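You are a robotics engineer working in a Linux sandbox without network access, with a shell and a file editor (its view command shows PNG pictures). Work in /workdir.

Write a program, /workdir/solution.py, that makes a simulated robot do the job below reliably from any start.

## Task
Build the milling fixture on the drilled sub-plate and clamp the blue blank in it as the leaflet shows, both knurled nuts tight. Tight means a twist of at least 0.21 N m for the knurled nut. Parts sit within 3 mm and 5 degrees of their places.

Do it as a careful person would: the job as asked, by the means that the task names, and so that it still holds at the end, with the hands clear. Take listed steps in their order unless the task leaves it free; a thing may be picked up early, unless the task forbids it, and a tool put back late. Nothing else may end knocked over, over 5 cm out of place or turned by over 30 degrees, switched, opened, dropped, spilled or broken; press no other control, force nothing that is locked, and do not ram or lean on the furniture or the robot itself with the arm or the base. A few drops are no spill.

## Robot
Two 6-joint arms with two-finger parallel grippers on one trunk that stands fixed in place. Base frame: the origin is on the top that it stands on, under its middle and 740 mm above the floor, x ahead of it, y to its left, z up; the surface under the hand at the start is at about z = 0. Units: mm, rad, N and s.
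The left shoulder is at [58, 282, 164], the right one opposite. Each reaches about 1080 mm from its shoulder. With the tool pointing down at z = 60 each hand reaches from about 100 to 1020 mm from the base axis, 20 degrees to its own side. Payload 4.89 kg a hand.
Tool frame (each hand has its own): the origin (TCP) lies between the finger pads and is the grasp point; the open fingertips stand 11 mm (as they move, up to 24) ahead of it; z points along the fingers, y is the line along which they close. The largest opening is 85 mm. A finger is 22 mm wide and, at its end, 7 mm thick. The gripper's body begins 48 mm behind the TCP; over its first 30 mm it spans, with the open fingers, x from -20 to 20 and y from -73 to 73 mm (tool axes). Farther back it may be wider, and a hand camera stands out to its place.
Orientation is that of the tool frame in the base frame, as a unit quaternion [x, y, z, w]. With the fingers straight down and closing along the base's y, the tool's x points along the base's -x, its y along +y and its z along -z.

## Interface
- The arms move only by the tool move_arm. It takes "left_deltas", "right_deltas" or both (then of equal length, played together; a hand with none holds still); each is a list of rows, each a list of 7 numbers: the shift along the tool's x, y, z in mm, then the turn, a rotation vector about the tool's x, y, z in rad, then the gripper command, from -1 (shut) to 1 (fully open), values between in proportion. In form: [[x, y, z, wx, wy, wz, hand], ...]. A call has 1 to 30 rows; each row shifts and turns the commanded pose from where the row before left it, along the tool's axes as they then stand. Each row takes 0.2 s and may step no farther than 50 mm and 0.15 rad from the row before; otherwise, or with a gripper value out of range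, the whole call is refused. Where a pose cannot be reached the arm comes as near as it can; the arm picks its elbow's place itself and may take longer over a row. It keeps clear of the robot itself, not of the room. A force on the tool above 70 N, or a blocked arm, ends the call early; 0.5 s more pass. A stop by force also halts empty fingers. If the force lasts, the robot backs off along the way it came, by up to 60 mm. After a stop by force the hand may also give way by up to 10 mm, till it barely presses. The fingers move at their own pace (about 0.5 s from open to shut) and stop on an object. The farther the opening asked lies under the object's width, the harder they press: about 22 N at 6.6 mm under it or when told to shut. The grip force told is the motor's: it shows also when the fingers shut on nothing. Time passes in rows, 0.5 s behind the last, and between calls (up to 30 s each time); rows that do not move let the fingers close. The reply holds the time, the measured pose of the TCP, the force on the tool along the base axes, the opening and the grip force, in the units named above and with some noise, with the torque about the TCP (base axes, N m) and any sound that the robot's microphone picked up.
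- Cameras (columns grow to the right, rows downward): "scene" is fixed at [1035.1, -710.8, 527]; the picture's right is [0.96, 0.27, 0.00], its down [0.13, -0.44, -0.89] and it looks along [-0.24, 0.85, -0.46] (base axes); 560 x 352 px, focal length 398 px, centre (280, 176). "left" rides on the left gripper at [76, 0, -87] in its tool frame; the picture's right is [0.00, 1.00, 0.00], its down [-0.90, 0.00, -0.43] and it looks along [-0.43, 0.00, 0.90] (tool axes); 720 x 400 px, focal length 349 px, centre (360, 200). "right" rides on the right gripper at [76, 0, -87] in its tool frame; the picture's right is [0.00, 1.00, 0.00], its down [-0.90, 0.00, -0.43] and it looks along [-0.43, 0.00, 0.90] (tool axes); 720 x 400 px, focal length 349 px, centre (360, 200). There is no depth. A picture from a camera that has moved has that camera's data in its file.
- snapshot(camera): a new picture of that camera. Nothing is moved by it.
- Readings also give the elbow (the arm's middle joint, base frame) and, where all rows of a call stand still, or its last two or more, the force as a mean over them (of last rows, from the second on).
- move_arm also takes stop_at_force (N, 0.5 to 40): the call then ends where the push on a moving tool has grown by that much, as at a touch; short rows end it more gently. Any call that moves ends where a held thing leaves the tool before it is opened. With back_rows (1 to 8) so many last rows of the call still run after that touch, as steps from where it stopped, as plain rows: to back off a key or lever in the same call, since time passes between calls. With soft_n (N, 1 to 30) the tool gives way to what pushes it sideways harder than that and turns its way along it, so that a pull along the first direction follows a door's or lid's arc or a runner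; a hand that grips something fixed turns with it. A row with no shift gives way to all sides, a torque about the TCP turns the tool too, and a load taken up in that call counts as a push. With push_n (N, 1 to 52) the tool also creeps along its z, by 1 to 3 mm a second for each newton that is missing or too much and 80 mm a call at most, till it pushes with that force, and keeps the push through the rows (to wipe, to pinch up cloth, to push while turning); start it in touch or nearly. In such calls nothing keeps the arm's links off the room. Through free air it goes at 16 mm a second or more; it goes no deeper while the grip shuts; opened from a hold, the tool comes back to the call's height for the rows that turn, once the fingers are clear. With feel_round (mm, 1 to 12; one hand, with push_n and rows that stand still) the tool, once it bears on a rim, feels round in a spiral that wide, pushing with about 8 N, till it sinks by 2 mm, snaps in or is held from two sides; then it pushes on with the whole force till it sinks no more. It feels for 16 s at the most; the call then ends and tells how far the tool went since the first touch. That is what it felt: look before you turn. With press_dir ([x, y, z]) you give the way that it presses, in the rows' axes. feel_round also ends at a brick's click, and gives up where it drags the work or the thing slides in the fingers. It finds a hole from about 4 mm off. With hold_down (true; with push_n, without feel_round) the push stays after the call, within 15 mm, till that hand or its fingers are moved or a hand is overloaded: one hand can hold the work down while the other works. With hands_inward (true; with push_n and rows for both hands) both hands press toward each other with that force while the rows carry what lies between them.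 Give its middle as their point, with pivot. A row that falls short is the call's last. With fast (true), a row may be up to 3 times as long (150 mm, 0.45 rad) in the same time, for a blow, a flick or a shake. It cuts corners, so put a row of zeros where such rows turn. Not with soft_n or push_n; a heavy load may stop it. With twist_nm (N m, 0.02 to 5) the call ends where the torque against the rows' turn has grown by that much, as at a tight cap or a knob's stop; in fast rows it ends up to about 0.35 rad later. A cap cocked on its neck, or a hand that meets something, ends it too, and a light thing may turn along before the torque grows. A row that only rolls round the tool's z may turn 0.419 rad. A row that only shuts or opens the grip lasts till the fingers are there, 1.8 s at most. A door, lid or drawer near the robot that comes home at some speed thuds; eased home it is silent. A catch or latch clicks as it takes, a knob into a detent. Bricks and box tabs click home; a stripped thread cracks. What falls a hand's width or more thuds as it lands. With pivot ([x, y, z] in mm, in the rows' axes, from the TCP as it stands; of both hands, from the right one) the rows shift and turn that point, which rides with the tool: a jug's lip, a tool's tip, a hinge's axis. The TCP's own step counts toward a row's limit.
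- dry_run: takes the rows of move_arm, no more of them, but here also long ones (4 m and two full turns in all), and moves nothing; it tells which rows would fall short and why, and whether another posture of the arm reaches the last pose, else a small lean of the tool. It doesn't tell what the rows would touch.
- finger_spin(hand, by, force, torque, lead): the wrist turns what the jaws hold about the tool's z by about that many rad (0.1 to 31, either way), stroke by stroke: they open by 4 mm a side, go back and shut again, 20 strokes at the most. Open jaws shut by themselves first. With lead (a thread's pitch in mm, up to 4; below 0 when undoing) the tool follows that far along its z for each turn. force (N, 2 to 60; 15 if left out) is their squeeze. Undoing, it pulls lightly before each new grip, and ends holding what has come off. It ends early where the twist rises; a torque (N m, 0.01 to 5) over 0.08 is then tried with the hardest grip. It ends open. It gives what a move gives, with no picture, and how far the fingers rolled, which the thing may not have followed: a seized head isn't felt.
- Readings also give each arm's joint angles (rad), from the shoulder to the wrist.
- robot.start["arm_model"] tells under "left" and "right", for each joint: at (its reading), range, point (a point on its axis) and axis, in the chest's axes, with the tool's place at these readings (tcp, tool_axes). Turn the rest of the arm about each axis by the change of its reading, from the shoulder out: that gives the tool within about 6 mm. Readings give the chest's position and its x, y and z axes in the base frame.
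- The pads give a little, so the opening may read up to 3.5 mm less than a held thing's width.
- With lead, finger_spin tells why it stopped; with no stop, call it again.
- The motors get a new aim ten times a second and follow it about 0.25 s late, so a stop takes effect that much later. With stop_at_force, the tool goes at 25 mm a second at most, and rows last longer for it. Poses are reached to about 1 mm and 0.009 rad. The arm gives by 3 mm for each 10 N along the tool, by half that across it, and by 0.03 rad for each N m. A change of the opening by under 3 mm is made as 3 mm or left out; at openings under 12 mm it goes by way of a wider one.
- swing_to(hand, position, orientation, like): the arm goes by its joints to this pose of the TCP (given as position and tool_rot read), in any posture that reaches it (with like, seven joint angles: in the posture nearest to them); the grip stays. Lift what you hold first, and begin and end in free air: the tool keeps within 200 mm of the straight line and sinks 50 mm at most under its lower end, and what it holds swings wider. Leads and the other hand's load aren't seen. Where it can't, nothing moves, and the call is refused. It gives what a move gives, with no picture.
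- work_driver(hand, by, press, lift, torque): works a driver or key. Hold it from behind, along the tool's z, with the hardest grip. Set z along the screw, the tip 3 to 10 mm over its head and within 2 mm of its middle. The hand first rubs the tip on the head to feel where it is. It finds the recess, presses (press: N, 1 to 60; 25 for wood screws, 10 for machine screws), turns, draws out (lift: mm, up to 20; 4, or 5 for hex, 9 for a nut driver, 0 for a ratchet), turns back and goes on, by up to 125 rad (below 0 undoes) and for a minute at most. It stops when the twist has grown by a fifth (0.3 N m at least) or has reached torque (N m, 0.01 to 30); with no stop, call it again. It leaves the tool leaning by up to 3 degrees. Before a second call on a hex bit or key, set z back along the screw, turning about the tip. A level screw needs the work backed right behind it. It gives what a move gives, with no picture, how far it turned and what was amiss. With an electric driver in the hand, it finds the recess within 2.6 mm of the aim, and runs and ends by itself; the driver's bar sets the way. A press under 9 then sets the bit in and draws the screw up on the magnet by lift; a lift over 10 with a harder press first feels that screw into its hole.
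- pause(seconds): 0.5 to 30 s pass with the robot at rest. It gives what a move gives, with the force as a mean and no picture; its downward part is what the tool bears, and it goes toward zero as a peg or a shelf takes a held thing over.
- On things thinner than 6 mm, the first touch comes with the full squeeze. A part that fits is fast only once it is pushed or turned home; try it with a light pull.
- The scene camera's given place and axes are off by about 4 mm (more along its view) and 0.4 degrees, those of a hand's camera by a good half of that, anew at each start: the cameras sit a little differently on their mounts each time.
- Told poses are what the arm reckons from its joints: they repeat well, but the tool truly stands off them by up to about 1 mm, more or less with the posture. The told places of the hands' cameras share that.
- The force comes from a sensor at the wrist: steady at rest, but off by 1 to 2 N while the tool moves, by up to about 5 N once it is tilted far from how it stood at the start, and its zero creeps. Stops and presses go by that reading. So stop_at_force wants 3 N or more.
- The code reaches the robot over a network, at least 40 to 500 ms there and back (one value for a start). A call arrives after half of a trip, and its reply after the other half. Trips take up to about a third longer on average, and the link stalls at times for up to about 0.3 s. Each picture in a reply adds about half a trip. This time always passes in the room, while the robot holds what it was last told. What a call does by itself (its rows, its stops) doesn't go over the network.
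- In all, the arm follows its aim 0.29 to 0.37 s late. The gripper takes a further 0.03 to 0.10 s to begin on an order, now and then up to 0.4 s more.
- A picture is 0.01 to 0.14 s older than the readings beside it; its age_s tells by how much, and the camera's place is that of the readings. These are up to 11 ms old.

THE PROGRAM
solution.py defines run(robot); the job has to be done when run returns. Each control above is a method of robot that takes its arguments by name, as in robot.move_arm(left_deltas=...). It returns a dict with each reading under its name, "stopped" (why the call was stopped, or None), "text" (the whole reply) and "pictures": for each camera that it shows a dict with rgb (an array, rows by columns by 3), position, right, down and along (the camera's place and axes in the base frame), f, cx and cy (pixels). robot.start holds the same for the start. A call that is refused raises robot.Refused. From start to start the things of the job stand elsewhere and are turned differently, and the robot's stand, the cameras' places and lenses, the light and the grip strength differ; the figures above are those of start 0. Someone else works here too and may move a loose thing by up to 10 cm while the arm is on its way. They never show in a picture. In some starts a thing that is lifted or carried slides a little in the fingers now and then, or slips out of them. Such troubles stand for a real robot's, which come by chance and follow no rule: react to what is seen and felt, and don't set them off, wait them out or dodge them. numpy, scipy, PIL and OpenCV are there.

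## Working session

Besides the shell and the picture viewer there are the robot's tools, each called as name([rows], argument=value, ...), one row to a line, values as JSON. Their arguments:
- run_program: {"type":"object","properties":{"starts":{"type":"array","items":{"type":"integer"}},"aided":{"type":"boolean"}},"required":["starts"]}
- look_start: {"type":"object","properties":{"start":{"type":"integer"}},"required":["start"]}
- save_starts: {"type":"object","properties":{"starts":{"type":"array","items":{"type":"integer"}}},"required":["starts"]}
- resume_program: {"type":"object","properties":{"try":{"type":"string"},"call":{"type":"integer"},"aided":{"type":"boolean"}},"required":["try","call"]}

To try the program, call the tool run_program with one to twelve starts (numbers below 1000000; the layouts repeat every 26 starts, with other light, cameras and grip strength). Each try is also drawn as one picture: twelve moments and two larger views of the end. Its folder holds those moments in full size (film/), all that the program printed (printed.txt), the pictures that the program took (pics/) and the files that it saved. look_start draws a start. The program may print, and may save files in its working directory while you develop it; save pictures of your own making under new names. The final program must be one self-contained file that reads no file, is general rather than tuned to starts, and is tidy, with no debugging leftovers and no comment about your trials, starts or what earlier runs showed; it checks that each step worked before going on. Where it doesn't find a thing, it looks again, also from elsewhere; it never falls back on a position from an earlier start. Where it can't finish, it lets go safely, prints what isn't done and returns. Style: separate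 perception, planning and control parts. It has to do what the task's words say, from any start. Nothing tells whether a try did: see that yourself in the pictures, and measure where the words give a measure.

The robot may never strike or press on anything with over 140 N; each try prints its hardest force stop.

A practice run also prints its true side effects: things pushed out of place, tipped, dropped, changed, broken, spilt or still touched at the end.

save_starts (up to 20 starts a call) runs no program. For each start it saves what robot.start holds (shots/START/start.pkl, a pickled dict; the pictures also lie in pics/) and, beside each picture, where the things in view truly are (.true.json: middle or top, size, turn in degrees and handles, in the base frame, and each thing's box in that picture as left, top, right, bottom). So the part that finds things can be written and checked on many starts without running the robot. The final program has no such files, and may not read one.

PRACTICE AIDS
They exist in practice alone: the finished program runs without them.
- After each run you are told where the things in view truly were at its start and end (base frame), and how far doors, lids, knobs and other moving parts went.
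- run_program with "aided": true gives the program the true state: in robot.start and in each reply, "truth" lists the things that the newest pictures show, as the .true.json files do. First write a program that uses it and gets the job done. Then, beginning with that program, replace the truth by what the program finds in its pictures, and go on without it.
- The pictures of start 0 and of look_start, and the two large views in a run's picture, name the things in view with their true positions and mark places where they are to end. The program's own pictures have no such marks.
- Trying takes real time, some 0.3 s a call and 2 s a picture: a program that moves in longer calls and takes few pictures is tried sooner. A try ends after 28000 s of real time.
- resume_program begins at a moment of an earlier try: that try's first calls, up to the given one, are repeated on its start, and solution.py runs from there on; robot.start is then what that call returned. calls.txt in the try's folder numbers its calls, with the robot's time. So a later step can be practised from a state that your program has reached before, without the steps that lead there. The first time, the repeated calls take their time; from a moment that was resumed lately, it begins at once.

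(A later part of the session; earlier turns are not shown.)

run_program(starts=[13,169,170,171,172,173,174,175,176,177,178,179], aided=true)

```text
start 13: the program ran to its end; ended at 1389 s after 525 calls; force stops 0; side effects: none; picture: runs/034_start13/film.png
truly, at the start (base frame, mm): heel post middle [815.0, -256.0, 34.0], turned -180.0 degrees; heel post middle [815.0, -212.0, 34.0], turned -180.0 degrees; locating pin middle [815.0, -168.0, 26.0], turned -180.0 degrees; locating pin middle [815.0, -124.0, 26.0], turned -180.0 degrees; rest button middle [865.0, -256.0, 18.0], turned -180.0 degrees; rest button middle [865.0, -212.0, 18.0], turned -180.0 degrees; rest button middle [865.0, -168.0, 18.0], turned -180.0 degrees; milling blank middle [986.0, 38.0, 12.0], turned 114.0 degrees; strap clamp middle [724.0, 389.0, 6.0], turned 54.0 degrees; thick washer middle [858.0, 318.0, 4.0], turned -167.0 degrees; strap clamp middle [705.0, 282.0, 6.0], turned 89.0 degrees; thick washer middle [838.0, 453.0, 4.0], turned -148.0 degrees; knurled nut middle [978.0, 282.0, 9.0], turned 178.0 degrees; knurled nut middle [940.0, 336.0, 9.0], turned 156.0 degrees; leaflet middle [561.0, 48.0, 133.0], turned 95.0 degrees; leaflet middle [214.0, 110.0, 133.0], turned -90.0 degrees
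truly, at the end (base frame, mm): heel post middle [835.0, -18.0, 40.0], turned -120.0 degrees; heel post middle [835.0, 238.0, 40.0], turned 163.0 degrees; rest button middle [819.0, 52.0, 24.0], turned 165.0 degrees; milling blank middle [835.0, 110.0, 48.0], turned 90.0 degrees; strap clamp middle [835.0, 207.0, 66.0], turned 90.0 degrees; thick washer middle [835.0, 17.0, 76.0], turned 180.0 degrees; strap clamp middle [835.0, 13.0, 66.0], turned -90.0 degrees; thick washer middle [835.0, 201.0, 76.0], turned -164.0 degrees; knurled nut middle [835.0, 18.0, 89.0], turned 117.0 degrees; knurled nut middle [835.0, 202.0, 89.0], turned 112.0 degrees
truly, parts that move: brown mailer tuck flap turns from 90 (shut) to 0 (open) degrees: -0 at the start, -0 to -0 on the way, -0 at the end
Done: the fixture is built and both nuts are tight.

start 169: the program ran to its end; ended at 1458 s after 550 calls; force stops 0; side effects: none; picture: runs/034_start169/film.png
truly, at the start (base frame, mm): heel post middle [815.0, -256.0, 34.0], turned -180.0 degrees; heel post middle [815.0, -212.0, 34.0], turned -180.0 degrees; locating pin middle [815.0, -168.0, 26.0], turned -180.0 degrees; locating pin middle [815.0, -124.0, 26.0], turned -180.0 degrees; rest button middle [865.0, -256.0, 18.0], turned -180.0 degrees; rest button middle [865.0, -212.0, 18.0], turned -180.0 degrees; rest button middle [865.0, -168.0, 18.0], turned -180.0 degrees; milling blank middle [986.0, 38.0, 12.0], turned 114.0 degrees; strap clamp middle [724.0, 389.0, 6.0], turned 54.0 degrees; thick washer middle [858.0, 318.0, 4.0], turned -167.0 degrees; strap clamp middle [705.0, 282.0, 6.0], turned 89.0 degrees; thick washer middle [838.0, 453.0, 4.0], turned -148.0 degrees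; knurled nut middle [978.0, 282.0, 9.0], turned 178.0 degrees; knurled nut middle [940.0, 336.0, 9.0], turned 156.0 degrees; leaflet middle [561.0, 48.0, 133.0], turned 95.0 degrees; calculator middle [500.0, 580.0, 10.0], turned 76.0 degrees
truly, at the end (base frame, mm): heel post middle [835.0, -18.0, 40.0], turned -120.0 degrees; heel post middle [835.0, 238.0, 40.0], turned -180.0 degrees; rest button middle [819.0, 52.0, 24.0], turned 165.0 degrees; rest button middle [851.0, 52.0, 24.0], turned -135.0 degrees; milling blank middle [835.0, 109.0, 48.0], turned 90.0 degrees; strap clamp middle [835.0, 207.0, 66.0], turned 90.0 degrees; thick washer middle [835.0, 18.0, 76.0], turned 179.0 degrees; strap clamp middle [835.0, 13.0, 66.0], turned -90.0 degrees; thick washer middle [836.0, 202.0, 76.0], turned -162.0 degrees; knurled nut middle [835.0, 18.0, 89.0], turned 132.0 degrees; knurled nut middle [835.0, 202.0, 89.0], turned 131.0 degrees
truly, parts that move: brown mailer tuck flap turns from 90 (shut) to 0 (open) degrees: -0 at the start, -0 to -0 on the way, -0 at the end
Trying again: the right arm was stopped on its way: stopped in row 7 (right hand): the held thing left the tool; the commanded pose is now the measured one.
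Done: the fixture is built and both nuts are tight.

start 170: the program ran to its end; ended at 1512 s after 522 calls; force stops 0; side effects: none; picture: runs/034_start170/film.png
truly, at the start (base frame, mm): heel post middle [815.0, -256.0, 34.0], turned -180.0 degrees; heel post middle [815.0, -212.0, 34.0], turned -180.0 degrees; locating pin middle [815.0, -168.0, 26.0], turned -180.0 degrees; locating pin middle [815.0, -124.0, 26.0], turned -180.0 degrees; rest button middle [865.0, -256.0, 18.0], turned -180.0 degrees; rest button middle [865.0, -212.0, 18.0], turned -180.0 degrees; rest button middle [865.0, -168.0, 18.0], turned -180.0 degrees; milling blank middle [985.0, 149.0, 12.0], turned 96.0 degrees; strap clamp middle [736.0, 365.0, 6.0], turned 98.0 degrees; thick washer middle [913.0, 328.0, 4.0], turned -179.0 degrees; strap clamp middle [811.0, 386.0, 6.0], turned 104.0 degrees; thick washer middle [864.0, 312.0, 4.0], turned 163.0 degrees; knurled nut middle [977.0, 275.0, 9.0], turned -142.0 degrees; knurled nut middle [964.0, 374.0, 9.0], turned 165.0 degrees; leaflet middle [612.0, -1.0, 133.0], turned 100.0 degrees; leaflet middle [214.0, 110.0, 133.0], turned -90.0 degrees
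truly, at the end (base frame, mm): heel post middle [835.0, -18.0, 40.0], turned -120.0 degrees; heel post middle [835.0, 238.0, 40.0], turned 180.0 degrees; rest button middle [819.0, 52.0, 24.0], turned -15.0 degrees; rest button middle [851.0, 52.0, 24.0], turned 166.0 degrees; milling blank middle [835.0, 111.0, 48.0], turned 90.0 degrees; strap clamp middle [835.0, 13.0, 66.0], turned -90.0 degrees; thick washer middle [835.0, 202.0, 76.0], turned -179.0 degrees; strap clamp middle [835.0, 207.0, 66.0], turned 90.0 degrees; thick washer middle [835.0, 18.0, 76.0], turned 149.0 degrees; knurled nut middle [835.0, 18.0, 89.0], turned 160.0 degrees; knurled nut middle [835.0, 202.0, 89.0], turned 120.0 degrees
truly, parts that move: brown mailer tuck flap turns from 90 (shut) to 0 (open) degrees: -0 at the start, -0 to -0 on the way, -0 at the end
Done: the fixture is built and both nuts are tight.

start 171: the program ran to its end; ended at 1526 s after 643 calls; force stops 0; side effects: none; picture: runs/034_start171/film.png
truly, at the start (base frame, mm): heel post middle [815.0, -256.0, 34.0], turned -180.0 degrees; heel post middle [815.0, -212.0, 34.0], turned -180.0 degrees; locating pin middle [815.0, -168.0, 26.0], turned -180.0 degrees; locating pin middle [815.0, -124.0, 26.0], turned -180.0 degrees; rest button middle [865.0, -256.0, 18.0], turned -180.0 degrees; rest button middle [865.0, -212.0, 18.0], turned -180.0 degrees; rest button middle [865.0, -168.0, 18.0], turned -180.0 degrees; milling blank middle [1000.0, 147.0, 12.0], turned 90.0 degrees; strap clamp middle [754.0, 371.0, 6.0], turned 102.0 degrees; thick washer middle [752.0, 294.0, 4.0], turned -150.0 degrees; strap clamp middle [822.0, 391.0, 6.0], turned 109.0 degrees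; thick washer middle [907.0, 448.0, 4.0], turned 150.0 degrees; knurled nut middle [953.0, 262.0, 9.0], turned -154.0 degrees; knurled nut middle [991.0, 446.0, 9.0], turned -169.0 degrees; leaflet middle [533.0, 190.0, 133.0], turned 98.0 degrees; calculator middle [500.0, 580.0, 10.0], turned 76.0 degrees
truly, at the end (base frame, mm): heel post middle [835.0, -18.0, 40.0], turned -60.0 degrees; heel post middle [835.0, 238.0, 40.0], turned 135.0 degrees; rest button middle [819.0, 52.0, 24.0], turned -151.0 degrees; milling blank middle [835.0, 109.0, 48.0], turned 90.0 degrees; strap clamp middle [836.0, 13.0, 66.0], turned -90.0 degrees; thick washer middle [835.0, 18.0, 76.0], turned -165.0 degrees; strap clamp middle [836.0, 207.0, 66.0], turned 90.0 degrees; thick washer middle [836.0, 202.0, 76.0], turned 135.0 degrees; knurled nut middle [835.0, 18.0, 89.0], turned 147.0 degrees; knurled nut middle [835.0, 202.0, 89.0], turned 94.0 degrees; leaflet middle [534.0, 191.0, 133.0], turned 98.0 degrees
truly, parts that move: brown mailer tuck flap turns from 90 (shut) to 0 (open) degrees: -0 at the start, -0 to -0 on the way, -0 at the end
Trying again: the right arm was stopped on its way: stopped in row 11 (right hand): the held thing left the tool; the commanded pose is now the measured one.
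Trying again: the left arm was stopped on its way: stopped in row 5 (left hand): the held thing left the tool; the commanded pose is now the measured one.
Done: the fixture is built and both nuts are tight.

start 172: the program ran to its end; ended at 1768 s after 671 calls; force stops 0; side effects: none; picture: runs/034_start172/film.png
truly, at the start (base frame, mm): heel post middle [815.0, -256.0, 34.0], turned -180.0 degrees; heel post middle [815.0, -212.0, 34.0], turned -180.0 degrees; locating pin middle [815.0, -168.0, 26.0], turned -180.0 degrees; locating pin middle [815.0, -124.0, 26.0], turned -180.0 degrees; rest button middle [865.0, -256.0, 18.0], turned -180.0 degrees; rest button middle [865.0, -212.0, 18.0], turned -180.0 degrees; rest button middle [865.0, -168.0, 18.0], turned -180.0 degrees; milling blank middle [980.0, 155.0, 12.0], turned 85.0 degrees; strap clamp middle [726.0, 417.0, 6.0], turned 85.0 degrees; thick washer middle [856.0, 354.0, 4.0], turned -162.0 degrees; strap clamp middle [784.0, 362.0, 6.0], turned 99.0 degrees; thick washer middle [900.0, 433.0, 4.0], turned -160.0 degrees; knurled nut middle [978.0, 271.0, 9.0], turned 157.0 degrees; knurled nut middle [940.0, 332.0, 9.0], turned -157.0 degrees; leaflet middle [532.0, 93.0, 133.0], turned 101.0 degrees; leaflet middle [214.0, 110.0, 133.0], turned -90.0 degrees
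truly, at the end (base frame, mm): heel post middle [835.0, -18.0, 40.0], turned 37.0 degrees; heel post middle [835.0, 238.0, 40.0], turned 166.0 degrees; rest button middle [819.0, 52.0, 24.0], turned 46.0 degrees; rest button middle [851.0, 52.0, 24.0], turned 120.0 degrees; milling blank middle [836.0, 110.0, 48.0], turned 90.0 degrees; strap clamp middle [836.0, 207.0, 66.0], turned 90.0 degrees; thick washer middle [835.0, 18.0, 76.0], turned -121.0 degrees; strap clamp middle [836.0, 13.0, 66.0], turned -90.0 degrees; thick washer middle [835.0, 201.0, 76.0], turned -174.0 degrees; knurled nut middle [835.0, 18.0, 89.0], turned 105.0 degrees; knurled nut middle [835.0, 202.0, 89.0], turned 152.0 degrees
Trying again: the right arm was stopped on its way: stopped in row 11 (right hand): the held thing left the tool; the commanded pose is now the measured one.
Trying again: the post is not where it was.
Trying again: the left arm was stopped on its way: stopped in row 5 (left hand): the held thing left the tool; the commanded pose is now the measured one.
Done: the fixture is built and both nuts are tight.

start 173: the program ran to its end; ended at 1521 s after 556 calls; force stops 0; side effects: none; picture: runs/034_start173/film.png
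truly, at the start (base frame, mm): heel post middle [815.0, -256.0, 34.0], turned -180.0 degrees; heel post middle [815.0, -212.0, 34.0], turned -180.0 degrees; locating pin middle [815.0, -168.0, 26.0], turned -180.0 degrees; locating pin middle [815.0, -124.0, 26.0], turned -180.0 degrees; rest button middle [865.0, -256.0, 18.0], turned -180.0 degrees; rest button middle [865.0, -212.0, 18.0], turned -180.0 degrees; rest button middle [865.0, -168.0, 18.0], turned -180.0 degrees; milling blank middle [996.0, 200.0, 12.0], turned 93.0 degrees; strap clamp middle [745.0, 399.0, 6.0], turned 71.0 degrees; thick washer middle [838.0, 319.0, 4.0], turned 166.0 degrees; strap clamp middle [812.0, 396.0, 6.0], turned 107.0 degrees; thick washer middle [954.0, 430.0, 4.0], turned -179.0 degrees; knurled nut middle [1001.0, 366.0, 9.0], turned 149.0 degrees; knurled nut middle [945.0, 327.0, 9.0], turned 160.0 degrees; leaflet middle [588.0, -19.0, 133.0], turned 71.0 degrees
truly, at the end (base frame, mm): heel post middle [835.0, -18.0, 40.0], turned -44.0 degrees; heel post middle [835.0, 238.0, 40.0], turned 180.0 degrees; rest button middle [819.0, 52.0, 24.0], turned 45.0 degrees; rest button middle [851.0, 52.0, 24.0], turned 121.0 degrees; milling blank middle [835.0, 110.0, 48.0], turned 90.0 degrees; strap clamp middle [835.0, 207.0, 66.0], turned 90.0 degrees; thick washer middle [835.0, 18.0, 76.0], turned 150.0 degrees; strap clamp middle [835.0, 13.0, 66.0], turned -88.0 degrees; thick washer middle [835.0, 201.0, 76.0], turned 166.0 degrees; knurled nut middle [835.0, 202.0, 89.0], turned -104.0 degrees; knurled nut middle [835.0, 18.0, 89.0], turned 102.0 degrees
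truly, parts that move: brown mailer tuck flap turns from 90 (shut) to 0 (open) degrees: -0 at the start, -0 to -0 on the way, -0 at the end
Trying again: the left arm was stopped on its way: stopped in row 4 (left hand): the held thing left the tool; the commanded pose is now the measured one.
Done: the fixture is built and both nuts are tight.

start 174: the program ran to its end; ended at 1723 s after 696 calls; force stops 0; side effects: none; picture: runs/034_start174/film.png
truly, at the start (base frame, mm): heel post middle [815.0, -256.0, 34.0], turned -180.0 degrees; heel post middle [815.0, -212.0, 34.0], turned -180.0 degrees; locating pin middle [815.0, -168.0, 26.0], turned -180.0 degrees; locating pin middle [815.0, -124.0, 26.0], turned -180.0 degrees; rest button middle [865.0, -256.0, 18.0], turned -180.0 degrees; rest button middle [865.0, -212.0, 18.0], turned -180.0 degrees; rest button middle [865.0, -168.0, 18.0], turned -180.0 degrees; milling blank middle [1005.0, 164.0, 12.0], turned 95.0 degrees; strap clamp middle [667.0, 304.0, 6.0], turned 104.0 degrees; thick washer middle [903.0, 319.0, 4.0], turned -168.0 degrees; strap clamp middle [795.0, 372.0, 6.0], turned 69.0 degrees; thick washer middle [855.0, 438.0, 4.0], turned 148.0 degrees; knurled nut middle [1011.0, 329.0, 9.0], turned -156.0 degrees; knurled nut middle [966.0, 433.0, 9.0], turned 148.0 degrees; leaflet middle [562.0, -15.0, 133.0], turned 82.0 degrees
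truly, at the end (base frame, mm): heel post middle [835.0, -18.0, 40.0], turned -59.0 degrees; heel post middle [835.0, 238.0, 40.0], turned -30.0 degrees; rest button middle [819.0, 52.0, 24.0], turned -150.0 degrees; milling blank middle [836.0, 110.0, 48.0], turned 90.0 degrees; strap clamp middle [836.0, 13.0, 66.0], turned -90.0 degrees; thick washer middle [835.0, 18.0, 76.0], turned 179.0 degrees; strap clamp middle [836.0, 207.0, 66.0], turned 91.0 degrees; thick washer middle [835.0, 201.0, 76.0], turned 134.0 degrees; knurled nut middle [835.0, 18.0, 89.0], turned 8.0 degrees; knurled nut middle [835.0, 202.0, 89.0], turned 88.0 degrees
truly, parts that move: brown mailer tuck flap turns from 90 (shut) to 0 (open) degrees: -0 at the start, -0 to -0 on the way, -0 at the end
Trying again: the right arm was stopped on its way: stopped in row 3 (right hand): the held thing left the tool; the commanded pose is now the measured one.
Trying again: the left arm was stopped on its way: stopped in row 8 (left hand): the held thing left the tool; the commanded pose is now the measured one.
Done: the fixture is built and both nuts are tight.

start 175: the program ran to its end; ended at 1389 s after 548 calls; force stops 0; side effects: none; picture: runs/034_start175/film.png
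truly, at the start (base frame, mm): heel post middle [815.0, -256.0, 34.0], turned -180.0 degrees; heel post middle [815.0, -212.0, 34.0], turned -180.0 degrees; locating pin middle [815.0, -168.0, 26.0], turned -180.0 degrees; locating pin middle [815.0, -124.0, 26.0], turned -180.0 degrees; rest button middle [865.0, -256.0, 18.0], turned -180.0 degrees; rest button middle [865.0, -212.0, 18.0], turned -180.0 degrees; rest button middle [865.0, -168.0, 18.0], turned -180.0 degrees; milling blank middle [979.0, 72.0, 12.0], turned 94.0 degrees; strap clamp middle [718.0, 325.0, 6.0], turned 91.0 degrees; thick washer middle [973.0, 272.0, 4.0], turned -167.0 degrees; strap clamp middle [798.0, 336.0, 6.0], turned 74.0 degrees; thick washer middle [861.0, 376.0, 4.0], turned 162.0 degrees; knurled nut middle [935.0, 335.0, 9.0], turned -168.0 degrees; knurled nut middle [957.0, 433.0, 9.0], turned -172.0 degrees; leaflet middle [629.0, 34.0, 133.0], turned 105.0 degrees; leaflet middle [214.0, 110.0, 133.0], turned -90.0 degrees
truly, at the end (base frame, mm): heel post middle [835.0, -18.0, 40.0], turned -59.0 degrees; heel post middle [835.0, 238.0, 40.0], turned 179.0 degrees; rest button middle [819.0, 52.0, 24.0], turned -164.0 degrees; milling blank middle [834.0, 109.0, 48.0], turned -90.0 degrees; strap clamp middle [835.0, 206.0, 66.0], turned 90.0 degrees; thick washer middle [836.0, 18.0, 76.0], turned 177.0 degrees; strap clamp middle [834.0, 13.0, 66.0], turned -90.0 degrees; knurled nut middle [835.0, 18.0, 89.0], turned 136.0 degrees; knurled nut middle [835.0, 202.0, 89.0], turned 126.0 degrees
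truly, parts that move: brown mailer tuck flap turns from 90 (shut) to 0 (open) degrees: -0 at the start, -0 to -0 on the way, -0 at the end
Done: the fixture is built and both nuts are tight.

start 176: the program ran to its end; ended at 1539 s after 608 calls; force stops 0; side effects: none; picture: runs/034_start176/film.png
truly, at the start (base frame, mm): heel post middle [815.0, -256.0, 34.0], turned -180.0 degrees; heel post middle [815.0, -212.0, 34.0], turned -180.0 degrees; locating pin middle [815.0, -168.0, 26.0], turned -180.0 degrees; locating pin middle [815.0, -124.0, 26.0], turned -180.0 degrees; rest button middle [865.0, -256.0, 18.0], turned -180.0 degrees; rest button middle [865.0, -212.0, 18.0], turned -180.0 degrees; rest button middle [865.0, -168.0, 18.0], turned -180.0 degrees; milling blank middle [992.0, 80.0, 12.0], turned 91.0 degrees; strap clamp middle [699.0, 305.0, 6.0], turned 104.0 degrees; thick washer middle [845.0, 340.0, 4.0], turned 170.0 degrees; strap clamp middle [781.0, 374.0, 6.0], turned 82.0 degrees; thick washer middle [887.0, 316.0, 4.0], turned 177.0 degrees; knurled nut middle [946.0, 274.0, 9.0], turned 153.0 degrees; knurled nut middle [1020.0, 385.0, 9.0], turned 161.0 degrees; leaflet middle [617.0, 19.0, 133.0], turned 101.0 degrees; leaflet middle [214.0, 110.0, 133.0], turned -90.0 degrees
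truly, at the end (base frame, mm): heel post middle [835.0, -18.0, 40.0], turned -105.0 degrees; heel post middle [835.0, 238.0, 40.0], turned 179.0 degrees; rest button middle [819.0, 52.0, 24.0], turned -164.0 degrees; milling blank middle [835.0, 109.0, 48.0], turned 90.0 degrees; strap clamp middle [835.0, 14.0, 66.0], turned -90.0 degrees; thick washer middle [835.0, 202.0, 76.0], turned 169.0 degrees; strap clamp middle [835.0, 208.0, 66.0], turned 90.0 degrees; thick washer middle [835.0, 18.0, 76.0], turned 162.0 degrees; knurled nut middle [835.0, 18.0, 89.0], turned 96.0 degrees; knurled nut middle [835.0, 202.0, 89.0], turned -55.0 degrees
truly, parts that move: brown mailer tuck flap turns from 90 (shut) to 0 (open) degrees: -0 at the start, -0 to -0 on the way, -0 at the end
Done: the fixture is built and both nuts are tight.

start 177: the program ran to its end; ended at 1378 s after 526 calls; force stops 0; side effects: none; picture: runs/034_start177/film.png
truly, at the start (base frame, mm): heel post middle [815.0, -256.0, 34.0], turned -180.0 degrees; heel post middle [815.0, -212.0, 34.0], turned -180.0 degrees; locating pin middle [815.0, -168.0, 26.0], turned -180.0 degrees; locating pin middle [815.0, -124.0, 26.0], turned -180.0 degrees; rest button middle [865.0, -256.0, 18.0], turned -180.0 degrees; rest button middle [865.0, -212.0, 18.0], turned -180.0 degrees; rest button middle [865.0, -168.0, 18.0], turned -180.0 degrees; milling blank middle [982.0, 196.0, 12.0], turned 59.0 degrees; strap clamp middle [707.0, 395.0, 6.0], turned 54.0 degrees; thick washer middle [913.0, 362.0, 4.0], turned 152.0 degrees; strap clamp middle [799.0, 386.0, 6.0], turned 90.0 degrees; thick washer middle [977.0, 392.0, 4.0], turned -172.0 degrees;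 knurled nut middle [1033.0, 327.0, 9.0], turned 168.0 degrees; knurled nut middle [877.0, 469.0, 9.0], turned 162.0 degrees; leaflet middle [558.0, 39.0, 133.0], turned 81.0 degrees; leaflet middle [214.0, 110.0, 133.0], turned -90.0 degrees
truly, at the end (base frame, mm): heel post middle [835.0, -18.0, 40.0], turned -60.0 degrees; heel post middle [835.0, 238.0, 40.0], turned 180.0 degrees; rest button middle [819.0, 52.0, 24.0], turned 61.0 degrees; milling blank middle [835.0, 109.0, 48.0], turned -90.0 degrees; strap clamp middle [835.0, 206.0, 66.0], turned 90.0 degrees; thick washer middle [835.0, 17.0, 76.0], turned 137.0 degrees; strap clamp middle [835.0, 13.0, 66.0], turned -89.0 degrees; thick washer middle [835.0, 201.0, 76.0], turned -171.0 degrees; knurled nut middle [835.0, 18.0, 89.0], turned -45.0 degrees; knurled nut middle [835.0, 202.0, 89.0], turned 103.0 degrees
truly, parts that move: brown mailer tuck flap turns from 90 (shut) to 0 (open) degrees: -0 at the start, -0 to -0 on the way, -0 at the end
Trying again: the fingers met something on their way to the strap.
Done: the fixture is built and both nuts are tight.

start 178: the program ran to its end; ended at 2603 s after 1055 calls; force stops 0; side effects: sample leaflet was pushed out of place; mill strap is still touched; picture: runs/034_start178/film.png
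truly, at the start (base frame, mm): heel post middle [815.0, -256.0, 34.0], turned -180.0 degrees; heel post middle [815.0, -212.0, 34.0], turned -180.0 degrees; locating pin middle [815.0, -168.0, 26.0], turned -180.0 degrees; locating pin middle [815.0, -124.0, 26.0], turned -180.0 degrees; rest button middle [865.0, -256.0, 18.0], turned -180.0 degrees; rest button middle [865.0, -212.0, 18.0], turned -180.0 degrees; rest button middle [865.0, -168.0, 18.0], turned -180.0 degrees; milling blank middle [994.0, 64.0, 12.0], turned 94.0 degrees; strap clamp middle [628.0, 359.0, 6.0], turned 63.0 degrees; thick washer middle [936.0, 247.0, 4.0], turned -173.0 degrees; strap clamp middle [790.0, 402.0, 6.0], turned 102.0 degrees; thick washer middle [864.0, 336.0, 4.0], turned -161.0 degrees; knurled nut middle [1014.0, 260.0, 9.0], turned -146.0 degrees; knurled nut middle [928.0, 460.0, 9.0], turned -155.0 degrees; leaflet middle [570.0, 32.0, 133.0], turned 87.0 degrees; leaflet middle [214.0, 110.0, 133.0], turned -90.0 degrees
truly, at the end (base frame, mm): heel post middle [835.0, -18.0, 40.0], turned -120.0 degrees; heel post middle [835.0, 238.0, 40.0], turned -5.0 degrees; milling blank middle [834.0, 110.0, 48.0], turned 90.0 degrees; strap clamp middle [628.0, 359.0, 6.0], turned 63.0 degrees; thick washer middle [936.0, 247.0, 4.0], turned -173.0 degrees; strap clamp middle [783.0, 402.0, 32.0], turned 101.0 degrees; thick washer middle [864.0, 336.0, 4.0], turned -161.0 degrees; knurled nut middle [1014.0, 260.0, 9.0], turned -146.0 degrees; knurled nut middle [928.0, 460.0, 9.0], turned -155.0 degrees; calculator middle [500.0, 580.0, 10.0], turned 76.0 degrees
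truly, parts that move: brown mailer tuck flap turns from 90 (shut) to 0 (open) degrees: -0 at the start, -0 to -0 on the way, -0 at the end
Setback: DEV time cap.
~~~~^^^^^^^
  File "solution.py", line 1495, in play
    self.order(self.robot.move_arm, **{f"{self.side}_deltas": rows[first:first + 30]}, **options)
    ~~~~~~~~~~^^^^^^^^^^^^^^^^^^^^^^^^^^^^^^^^^^^^^^^^^^^^^^^^^^^^^^^^^^^^^^^^^^^^^^^^^^^^^^^^^^^
  File "solution.py", line 1480, in order
    self.read(control(**arguments))
              ~~~~~~~^^^^^^^^^^^^^
  File "solution.py", line 2172, in call
    if _S['t'] > globals().get('TIME_CAP', 2600): raise RuntimeError('DEV time cap')
                                                  ^^^^^^^^^^^^^^^^^^^^^^^^^^^^^^^^^^
RuntimeError: DEV time cap

start 179: the program ran to its end; ended at 1629 s after 571 calls; force stops 0; side effects: none; picture: runs/034_start179/film.png
truly, at the start (base frame, mm): heel post middle [815.0, -256.0, 34.0], turned -180.0 degrees; heel post middle [815.0, -212.0, 34.0], turned -180.0 degrees; locating pin middle [815.0, -168.0, 26.0], turned -180.0 degrees; locating pin middle [815.0, -124.0, 26.0], turned -180.0 degrees; rest button middle [865.0, -256.0, 18.0], turned -180.0 degrees; rest button middle [865.0, -212.0, 18.0], turned -180.0 degrees; rest button middle [865.0, -168.0, 18.0], turned -180.0 degrees; milling blank middle [976.0, 164.0, 12.0], turned 84.0 degrees; strap clamp middle [629.0, 364.0, 6.0], turned 74.0 degrees; thick washer middle [746.0, 311.0, 4.0], turned -163.0 degrees; strap clamp middle [741.0, 403.0, 6.0], turned 97.0 degrees; thick washer middle [912.0, 323.0, 4.0], turned -173.0 degrees; knurled nut middle [978.0, 274.0, 9.0], turned -160.0 degrees; knurled nut middle [876.0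, 460.0, 9.0], turned 154.0 degrees; leaflet middle [587.0, 55.0, 133.0], turned 100.0 degrees; leaflet middle [214.0, 110.0, 133.0], turned -90.0 degrees
truly, at the end (base frame, mm): heel post middle [835.0, -18.0, 40.0], turned -120.0 degrees; heel post middle [835.0, 238.0, 40.0], turned 178.0 degrees; rest button middle [819.0, 52.0, 24.0], turned -179.0 degrees; milling blank middle [835.0, 109.0, 48.0], turned 90.0 degrees; strap clamp middle [834.0, 207.0, 66.0], turned 90.0 degrees; thick washer middle [835.0, 18.0, 76.0], turned -179.0 degrees; strap clamp middle [835.0, 13.0, 66.0], turned -89.0 degrees; knurled nut middle [835.0, 18.0, 89.0], turned -173.0 degrees; knurled nut middle [835.0, 202.0, 89.0], turned 87.0 degrees
truly, parts that move: brown mailer tuck flap turns from 90 (shut) to 0 (open) degrees: -0 at the start, -0 to -0 on the way, -0 at the end
Trying again: the left arm was stopped on its way: stopped in row 5 (left hand): the held thing left the tool; the commanded pose is now the measured one.
Trying again: the left arm was stopped on its way: stopped in row 10 (left hand): the held thing left the tool; the commanded pose is now the measured one.
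Done: the fixture is built and both nuts are tight.
```

```bash
cd /workdir && grep -E "^\[[0-9]+ [0-9]+\] (>|!!|PRINT|SLID)|  plan |identify" runs/034_start178/log.txt | cut -c1-190 | sed -n 1,200p | awk 'NR>38' | head -120
```

```text
[263 532] > inspect  [1017.5  246.1   26. ]
[266 537] > inspect  [978.1  86.8  30. ]
[269 541] > inspect  [958.2  31.3  26. ]
[278 553]    identify => ([953.  101.6  26.9]y-93.5t120.1 0.12) (v56 v57 v58)post mid[952.2  87.8  18.8]TRUTH [835.0, 238.0, 40.0] y165.0 t0 z[12.0, 67.0] 7.1s
[278 553]    identify => ([952.9  39.4  29. ]y92.2t90.0 0.15) (v57 v58 v56)post mid[952.3  55.4  29. ]TRUTH [835.0, 238.0, 40.0] y165.0 t0 z[12.0, 67.0] 6.9s
[278 553]    identify => ([949.8  82.3  49.2]y84.8t135.4 0.13) (v58 v56 v57)post mid[950.8  93.4  37.8]TRUTH [835.0, 238.0, 40.0] y165.0 t0 z[12.0, 67.0] 5.7s
[278 553] > inspect  [979.9  40.6  30. ]
[287 583]    identify => ([959.   32.9  31. ]y-107.2t90.0 0.15) (v59 v60 v61)post mid[954.2  17.6  31. ]TRUTH [835.0, 238.0, 40.0] y165.0 t0 z[12.0, 67.0] 5.3s
[287 583]    identify => ([957.9  65.6  19.3]y-87.7t90.0 0.14) (v60 v61 v59)post mid[958.5  49.6  19.3]TRUTH [835.0, 238.0, 40.0] y165.0 t0 z[12.0, 67.0] 6.4s
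[287 583]    identify => ([956.9  72.   20.1]y74.6t60.6 0.16) (v61 v59 v60)post mid[953.2  58.5  27.9]TRUTH [835.0, 238.0, 40.0] y165.0 t0 z[12.0, 67.0] 6.1s
[290 605] > inspect  [841.7 222.6  32. ]
[299 618]    identify => ([833.5 210.9  32.8]y-91.0t60.9 0.27) (v63 v64 v65)post mid[833.7 224.9  40.6]TRUTH [835.0, 238.0, 40.0] y165.0 t0 z[12.0, 67.0] 6.1s
[299 618]    identify => ([833.9 212.8  33.9]y-90.2t90.0 0.26) (v64 v65 v63)post mid[833.9 228.8  33.9]TRUTH [835.0, 238.0, 40.0] y165.0 t0 z[12.0, 67.0] 6.5s
[299 618]    identify => ([834.4 238.6  31.1]y35.9t0.0 0.36) (v65 v63 v64)post mid[834.4 238.6  47.1]TRUTH [835.0, 238.0, 40.0] y165.0 t0 z[12.0, 67.0] 5.0s
[299 618]    plan => M(carry left c4.6 w20 lean -0>0 tip[ 0.  0. 12.] to [838.3 237.4  24.1]y118.2t0.0)  
[299 618] > grasp  post[834.4 238.6  31.1]y35.9t0.0 M(carry left c4.6 w20 lean -0>0 tip[ 0.  0. 12.] to [838.3 237.4  24.1]y118.2t0.0)
[309 654] > put  left [838.3 237.4  24.1]y118.2t0.0
[320 675] > inspect  [838.3 237.4  40.1]
[331 691]    identify => ([834.3 239.   31.4]y36.6t14.2 0.31) (v69 v70 v71)post mid[831.2 236.7  47. ]TRUTH [835.0, 238.0, 40.0] y157.0 t0 z[12.0, 67.0] 7.4s
[331 691]    identify => ([837.4 232.3  35.7]y-60.2t20.4 0.26) (v70 v71 v69)post mid[834.6 237.1  50.7]TRUTH [835.0, 238.0, 40.0] y157.0 t0 z[12.0, 67.0] 7.5s
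[331 691]    identify => ([834.2 237.8  31.1]y46.6t0.0 0.40) (v71 v69 v70)post mid[834.2 237.8  47.1]TRUTH [835.0, 238.0, 40.0] y157.0 t0 z[12.0, 67.0] 7.2s
[331 691]    plan => M(carry left c4.6 w20 lean 0>0 tip[ 0.  0. 12.] to [838.3 237.4  24.1]y118.2t0.0)  
[331 691] > grasp  post[834.2 237.8  31.1]y46.6t0.0 M(carry left c4.6 w20 lean 0>0 tip[ 0.  0. 12.] to [838.3 237.4  24.1]y118.2t0.0)
[344 736] > put  left [838.3 237.4  24.1]y118.2t0.0
[357 757] > inspect  [838.3 237.4  40.1]
[368 772]    identify => ([823.2 263.4  32.7]y114.8t59.2 0.23) (v75 v76 v77)post mid[829.  251.   40.9]TRUTH [835.0, 238.0, 40.0] y139.0 t0 z[12.0, 67.0] 6.2s
[368 772]    identify => ([823.5 263.4  32.5]y114.3t58.9 0.23) (v76 v77 v75)post mid[829.1 250.9  40.8]TRUTH [835.0, 238.0, 40.0] y139.0 t0 z[12.0, 67.0] 5.7s
[368 772]    identify => ([853.6 239.7  31.5]y2.3t30.6 0.25) (v77 v75 v76)post mid[845.5 239.3  45.2]TRUTH [835.0, 238.0, 40.0] y139.0 t0 z[12.0, 67.0] 7.2s
[368 772] > search  [838.3 237.4  40.1]
[371 794] > inspect  [838.1 238.1  32. ]
[380 808]    identify => ([833.8 217.6  35. ]y-91.9t37.5 0.26) (v79 v80 v81)post mid[834.2 227.3  47.7]TRUTH [835.0, 238.0, 40.0] y139.0 t0 z[12.0, 67.0] 7.2s
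[380 808]    identify => ([833.8 212.   34.1]y-91.8t90.0 0.24) (v80 v81 v79)post mid[834.2 228.   34.1]TRUTH [835.0, 238.0, 40.0] y139.0 t0 z[12.0, 67.0] 4.1s
[380 808]    identify => ([835.8 216.3  34.4]y-86.7t46.5 0.25) (v81 v79 v80)post mid[835.1 227.9  45.4]TRUTH [835.0, 238.0, 40.0] y139.0 t0 z[12.0, 67.0] 6.1s
[380 808] > inspect  [872.7 328.5  14. ]
[383 829] > inspect  [939.4 239.1  16. ]
[392 843]    identify => ([939.1 244.5  35. ]y140.8t133.4 0.15) (v83 v84 v85)post mid[930.  251.9  24. ]TRUTH [835.0, 238.0, 40.0] y139.0 t0 z[12.0, 67.0] 6.7s
[392 843]    identify => ([908.3 238.8   7.3]y17.7t90.0 0.12) (v84 v85 v83)post mid[923.6 243.7   7.3]TRUTH [835.0, 238.0, 40.0] y139.0 t0 z[12.0, 67.0] 6.6s
[392 843]    identify => ([903.8 269.7  33.1]y-92.6t90.0 0.16) (v85 v83 v84)post mid[903.1 253.7  33.1]TRUTH [835.0, 238.0, 40.0] y139.0 t0 z[12.0, 67.0] 4.4s
[392 843] > inspect  [804.   65.5  32. ]
[395 866] > inspect  [1016.1  245.9   26. ]
[398 870] > inspect  [959.8   2.7  20. ]
[407 881]    identify => ([955.6  75.9  22.4]y57.8t58.3 0.19) (v88 v89 v90)post mid[948.4  64.3  30.8]TRUTH [835.0, 238.0, 40.0] y139.0 t0 z[12.0, 67.0] 5.1s
[407 881]    identify => ([957.1  38.8  21.5]y92.0t90.0 0.21) (v89 v90 v88)post mid[957.7  22.8  21.5]TRUTH [835.0, 238.0, 40.0] y139.0 t0 z[12.0, 67.0] 4.8s
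[407 881]    identify => ([956.6  11.7  23.9]y-56.6t57.8 0.20) (v90 v88 v89)post mid[949.1  23.   32.4]TRUTH [835.0, 238.0, 40.0] y139.0 t0 z[12.0, 67.0] 4.9s
[410 900] > inspect  [828.9 217.8  32. ]
[419 912]    identify => ([847.5 231.7  31.6]y-28.9t23.5 0.24) (v92 v93 v94)post mid[841.9 234.8  46.3]TRUTH [835.0, 238.0, 40.0] y139.0 t0 z[12.0, 67.0] 6.8s
[419 912]    identify => ([833.7 212.1  34.1]y-91.4t90.0 0.25) (v93 v94 v92)post mid[834.1 228.1  34.1]TRUTH [835.0, 238.0, 40.0] y139.0 t0 z[12.0, 67.0] 6.8s
[419 912]    identify => ([829.8 211.5  34.5]y-101.3t45.3 0.21) (v94 v92 v93)post mid[832.  222.7  45.7]TRUTH [835.0, 238.0, 40.0] y139.0 t0 z[12.0, 67.0] 6.1s
[419 912] > inspect  [777.8 258.4  32. ]
[428 946]    identify => ([771.7 220.7  34. ]y-111.0t90.0 0.16) (v95 v96 v97)post mid[777.4 235.6  34. ]TRUTH [835.0, 238.0, 40.0] y139.0 t0 z[12.0, 67.0] 5.1s
[428 946]    identify => ([764.8 178.4  22.2]y96.5t90.0 0.14) (v96 v97 v95)post mid[763.  194.3  22.2]TRUTH [835.0, 238.0, 40.0] y139.0 t0 z[12.0, 67.0] 5.0s
[428 946]    identify => ([760.8 215.5  22.6]y-83.8t101.9 0.13) (v97 v95 v96)post mid[762.5 200.   19.3]TRUTH [835.0, 238.0, 40.0] y139.0 t0 z[12.0, 67.0] 5.0s
[428 946] > inspect  [937.4 241.8  16. ]
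[437 976]    identify => ([922.7 244.5  55.8]y177.2t32.0 0.16) (v98 v99 v100)post mid[931.2 244.1  69.4]TRUTH [835.0, 238.0, 40.0] y139.0 t0 z[12.0, 67.0] 6.4s
[437 976]    identify => ([843.1 198.8  87.4]y-152.8t44.8 0.14) (v99 v100 v98)post mid[853.2 203.9  98.8]TRUTH [835.0, 238.0, 40.0] y139.0 t0 z[12.0, 67.0] 6.5s
[437 976]    identify => ([910.5 252.7  22.4]y-65.9t44.2 0.13) (v100 v98 v99)post mid[906.  262.9  33.8]TRUTH [835.0, 238.0, 40.0] y139.0 t0 z[12.0, 67.0] 6.3s
[437 976] > inspect  [870.5 332.1  16. ]
[440 999] > inspect  [1016.   251.2   26. ]
[446 1006] > inspect  [873.  258.9  32. ]
[455 1018]    identify => ([837.4 238.2  24.1]y88.2t0.0 0.29) (v104 v105 v106)post mid[837.4 238.2  40.1]TRUTH [835.0, 238.0, 40.0] y139.0 t0 z[12.0, 67.0] 5.7s
[455 1018]    identify => ([840.8 238.   30.8]y-3.1t22.6 0.26) (v105 v106 v104)post mid[834.7 238.4  45.6]TRUTH [835.0, 238.0, 40.0] y139.0 t0 z[12.0, 67.0] 4.4s
[455 1018]    identify => ([834.6 238.4  34.9]y79.2t0.0 0.27) (v106 v104 v105)post mid[834.6 238.4  50.9]TRUTH [835.0, 238.0, 40.0] y139.0 t0 z[12.0, 67.0] 4.1s
[455 1018] > inspect  [826.3 186.9  32. ]
[458 1036] > inspect  [821.8 140.8  34. ]
[461 1039] > inspect  [823.   91.9  48. ]
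[464 1042] > inspect  [803.8  64.4  32. ]
[467 1045] > inspect  [975.3  90.2  30. ]
[470 1050] > inspect  [956.7  69.1  16. ]
[473 1053] > inspect  [977.4  42.7  30. ]
[482 1063]    identify => ([952.6  57.2  26.7]y86.4t98.3 0.16) (v113 v114 v115)post mid[953.6  73.   24.4]TRUTH [835.0, 238.0, 40.0] y139.0 t0 z[12.0, 67.0] 6.6s
[482 1063]    identify => ([957.5  39.4  21.8]y90.6t90.0 0.19) (v114 v115 v113)post mid[957.7  23.4  21.8]TRUTH [835.0, 238.0, 40.0] y139.0 t0 z[12.0, 67.0] 6.3s
[482 1063]    identify => ([954.6  42.1  23.3]y-84.8t90.0 0.18) (v115 v113 v114)post mid[956.1  26.2  23.3]TRUTH [835.0, 238.0, 40.0] y139.0 t0 z[12.0, 67.0] 6.3s
[488 1090] > inspect  [825.8 199.1  64. ]
[497 1102]    identify => ([839.2 236.7  25.1]y-23.4t6.4 0.30) (v118 v119 v120)post mid[837.6 237.4  41. ]TRUTH [835.0, 238.0, 40.0] y139.0 t0 z[12.0, 67.0] 3.6s
[497 1102]    identify => ([841.  247.5  38.7]y-130.9t90.0 0.23) (v118 v119 v120)nut mid[835.1 240.7  38.7]TRUTH [1014.0, 260.0, 9.0] y-146.0 t0 z[0.0, 18.0] 2.9s
[497 1102]    identify => ([832.2 211.4  31.4]y-94.7t40.4 0.24) (v119 v120 v118)post mid[833.1 221.8  43.5]TRUTH [835.0, 238.0, 40.0] y139.0 t0 z[12.0, 67.0] 4.1s
[497 1102]    identify => ([825.7 241.1  38.7]y2.9t90.0 0.26) (v119 v120 v118)nut mid[834.7 241.6  38.7]TRUTH [1014.0, 260.0, 9.0] y-146.0 t0 z[0.0, 18.0] 3.6s
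[497 1102]    identify => ([833.5 216.9  35.1]y-91.0t37.5 0.27) (v120 v118 v119)post mid[833.7 226.7  47.8]TRUTH [835.0, 238.0, 40.0] y139.0 t0 z[12.0, 67.0] 6.7s
[497 1102]    identify => ([827.3 238.6  38.6]y-163.1t90.0 0.22) (v120 v118 v119)nut mid[835.9 241.2  38.6]TRUTH [1014.0, 260.0, 9.0] y-146.0 t0 z[0.0, 18.0] 5.5s
[497 1102] > inspect  [821.4 131.6  38. ]
[500 1132] > inspect  [934.5 460.    8. ]
[509 1148]    identify => ([933.7 463.1  11. ]y-21.2t39.3 0.25) (v122 v123 v124)post mid[924.2 466.8  23.4]TRUTH [835.0, 238.0, 40.0] y139.0 t0 z[12.0, 67.0] 5.8s
[509 1148]    identify => ([927.2 461.4   0. ]y19.9t0.0 0.71) (v122 v123 v124)nut mid[927.2 461.4   9. ]TRUTH [928.0, 460.0, 9.0] y-155.0 t0 z[0.0, 18.0] 4.6s
[509 1148] > inspect  [478.7 203.1   8. ]
[519 1176] > inspect  [974.4 126.8  30. ]
[522 1182] > inspect  [950.  453.4   8. ]
[528 1194] > inspect  [836.1 101.8  32. ]
[531 1199] > inspect  [840.9 -96.7  10. ]
[541 1219]    identify => ([ 793.5 -155.1   27.9]y-122.1t90.0 0.12) (v131 v132 v133)post mid[ 802.  -141.6   27.9]TRUTH [815.0, -256.0, 34.0] y-180.0 t0 z[6.0, 61.0] 3.3s
[541 1219]    identify => ([ 823.9 -108.3   82.9]y177.9t136.2 0.13) (v131 v132 v133)nut mid[ 817.7 -108.1   76.4]TRUTH [1014.0, 260.0, 9.0] y-146.0 t0 z[0.0, 18.0] 2.6s
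[541 1219]    identify => ([ 784.8 -152.1   26. ]y-97.3t60.4 0.15) (v132 v133 v131)post mid[ 786.6 -138.3   33.9]TRUTH [815.0, -256.0, 34.0] y-180.0 t0 z[6.0, 61.0] 3.3s
[541 1219]    identify => ([ 779.5 -113.5   35.6]y-1.7t99.4 0.18) (v132 v133 v131)nut mid[ 788.3 -113.7   34.1]TRUTH [1014.0, 260.0, 9.0] y-146.0 t0 z[0.0, 18.0] 2.9s
[541 1219]    identify => ([ 784.6 -144.8   23. ]y102.9t32.7 0.16) (v133 v131 v132)post mid[ 786.5 -153.2   36.4]TRUTH [815.0, -256.0, 34.0] y-180.0 t0 z[6.0, 61.0] 4.2s
[541 1219]    identify => ([ 807.4 -171.4   23.4]y-45.8t42.0 0.14) (v133 v131 v132)nut mid[ 803.2 -167.1   30.1]TRUTH [1014.0, 260.0, 9.0] y-146.0 t0 z[0.0, 18.0] 3.7s
[541 1219] > inspect  [ 791.3 -225.8   24. ]
[550 1251]    identify => ([ 783.1 -233.2   45.3]y51.5t123.1 0.16) (v134 v135 v136)post mid[ 791.4 -222.7   36.6]TRUTH [815.0, -256.0, 34.0] y-180.0 t0 z[6.0, 61.0] 5.1s
[550 1251]    identify => ([ 785.2 -213.    29.1]y178.3t67.0 0.13) (v134 v135 v136)nut mid[ 793.5 -213.2   32.6]TRUTH [1014.0, 260.0, 9.0] y-146.0 t0 z[0.0, 18.0] 4.1s
[550 1251]    identify => ([ 781.1 -236.9   46.3]y47.4t123.9 0.18) (v135 v136 v134)post mid[ 790.1 -227.1   37.4]TRUTH [815.0, -256.0, 34.0] y-180.0 t0 z[6.0, 61.0] 4.8s
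[550 1251]    identify => ([ 781.  -206.1   53.9]y178.2t120.8 0.16) (v135 v136 v134)nut mid[ 773.2 -205.9   49.3]TRUTH [1014.0, 260.0, 9.0] y-146.0 t0 z[0.0, 18.0] 2.7s
[550 1251]    identify => ([ 782.6 -192.1   46.2]y-53.6t122.2 0.16) (v136 v134 v135)post mid[ 790.7 -203.    37.6]TRUTH [815.0, -256.0, 34.0] y-180.0 t0 z[6.0, 61.0] 3.0s
[550 1251]    identify => ([ 785.2 -213.9   29.2]y178.8t67.1 0.12) (v136 v134 v135)nut mid[ 793.5 -214.1   32.7]TRUTH [1014.0, 260.0, 9.0] y-146.0 t0 z[0.0, 18.0] 2.7s
[553 1280] > inspect  [877.  267.6  32. ]
[562 1294]    identify => ([810.4 241.6  34.6]y174.1t42.9 0.23) (v138 v139 v140)post mid[821.2 240.4  46.3]TRUTH [835.0, 238.0, 40.0] y139.0 t0 z[12.0, 67.0] 5.6s
[562 1294]    identify => ([835.  247.6  38.8]y86.2t90.0 0.25) (v138 v139 v140)nut mid[834.4 238.7  38.8]TRUTH [1014.0, 260.0, 9.0] y-146.0 t0 z[0.0, 18.0] 4.2s
[562 1294]    identify => ([838.3 238.5  24.1]y88.2t0.0 0.23) (v139 v140 v138)post mid[838.3 238.5  40.1]TRUTH [835.0, 238.0, 40.0] y139.0 t0 z[12.0, 67.0] 5.1s
[562 1294]    identify => ([835.  247.6  38.8]y86.0t90.0 0.25) (v139 v140 v138)nut mid[834.4 238.6  38.8]TRUTH [1014.0, 260.0, 9.0] y-146.0 t0 z[0.0, 18.0] 4.3s
[562 1294]    identify => ([850.4 235.7  31.5]y-9.0t33.7 0.26) (v140 v138 v139)post mid[841.7 237.1  44.8]TRUTH [835.0, 238.0, 40.0] y139.0 t0 z[12.0, 67.0] 5.1s
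[562 1294]    identify => ([831.2 244.5  44.6]y-11.8t119.3 0.16) (v140 v138 v139)nut mid[838.9 242.9  40.2]TRUTH [1014.0, 260.0, 9.0] y-146.0 t0 z[0.0, 18.0] 4.2s
[562 1294] > inspect  [616.8 366.6  18. ]
[571 1338]    identify => ([635.8 323.7  10. ]y-19.1t90.0 0.20) (v141 v142 v143)post mid[620.7 328.9  10. ]TRUTH [835.0, 238.0, 40.0] y139.0 t0 z[12.0, 67.0] 5.4s
[571 1338]    identify => ([611.4 337.1  16.8]y-99.9t180.0 0.21) (v141 v142 v143)nut mid[611.4 337.1   7.8]TRUTH [928.0, 460.0, 9.0] y-155.0 t0 z[0.0, 18.0] 4.4s
[571 1338]    identify => ([630.5 321.9   9.9]y-27.9t90.0 0.19) (v142 v143 v141)post mid[616.4 329.4   9.9]TRUTH [835.0, 238.0, 40.0] y139.0 t0 z[12.0, 67.0] 5.2s
[571 1338]    identify => ([605.2 324.9  15.4]y61.6t98.5 0.19) (v142 v143 v141)nut mid[609.5 332.7  14.1]TRUTH [928.0, 460.0, 9.0] y-155.0 t0 z[0.0, 18.0] 4.7s
[571 1338]    identify => ([627.4 357.7  31.4]y-121.8t107.6 0.13) (v143 v141 v142)post mid[619.4 344.7  26.5]TRUTH [835.0, 238.0, 40.0] y139.0 t0 z[12.0, 67.0] 5.2s
[571 1338]    identify => ([617.9 337.1  21.1]y63.1t139.4 0.14) (v143 v141 v142)nut mid[620.6 342.4  14.3]TRUTH [928.0, 460.0, 9.0] y-155.0 t0 z[0.0, 18.0] 4.6s
[574 1372] > inspect  [825.7 275.1  30. ]
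[583 1386]    identify => ([834.5 241.   44.9]y-91.6t108.5 0.24) (v145 v146 v147)post mid[834.1 225.9  39.9]TRUTH [835.0, 238.0, 40.0] y139.0 t0 z[12.0, 67.0] 6.6s
[583 1386]    identify => ([840.8 236.8  31.3]y-20.6t49.6 0.21) (v145 v146 v147)nut mid[834.3 239.2  37.2]TRUTH [1014.0, 260.0, 9.0] y-146.0 t0 z[0.0, 18.0] 5.2s
[583 1386]    identify => ([834.5 236.6  35.5]y-88.6t24.7 0.26) (v146 v147 v145)post mid[834.3 243.3  50. ]TRUTH [835.0, 238.0, 40.0] y139.0 t0 z[12.0, 67.0] 6.2s
[583 1386]    identify => ([825.7 242.7  38.8]y-177.7t90.0 0.23) (v146 v147 v145)nut mid[834.7 243.1  38.8]TRUTH [1014.0, 260.0, 9.0] y-146.0 t0 z[0.0, 18.0] 5.3s
```

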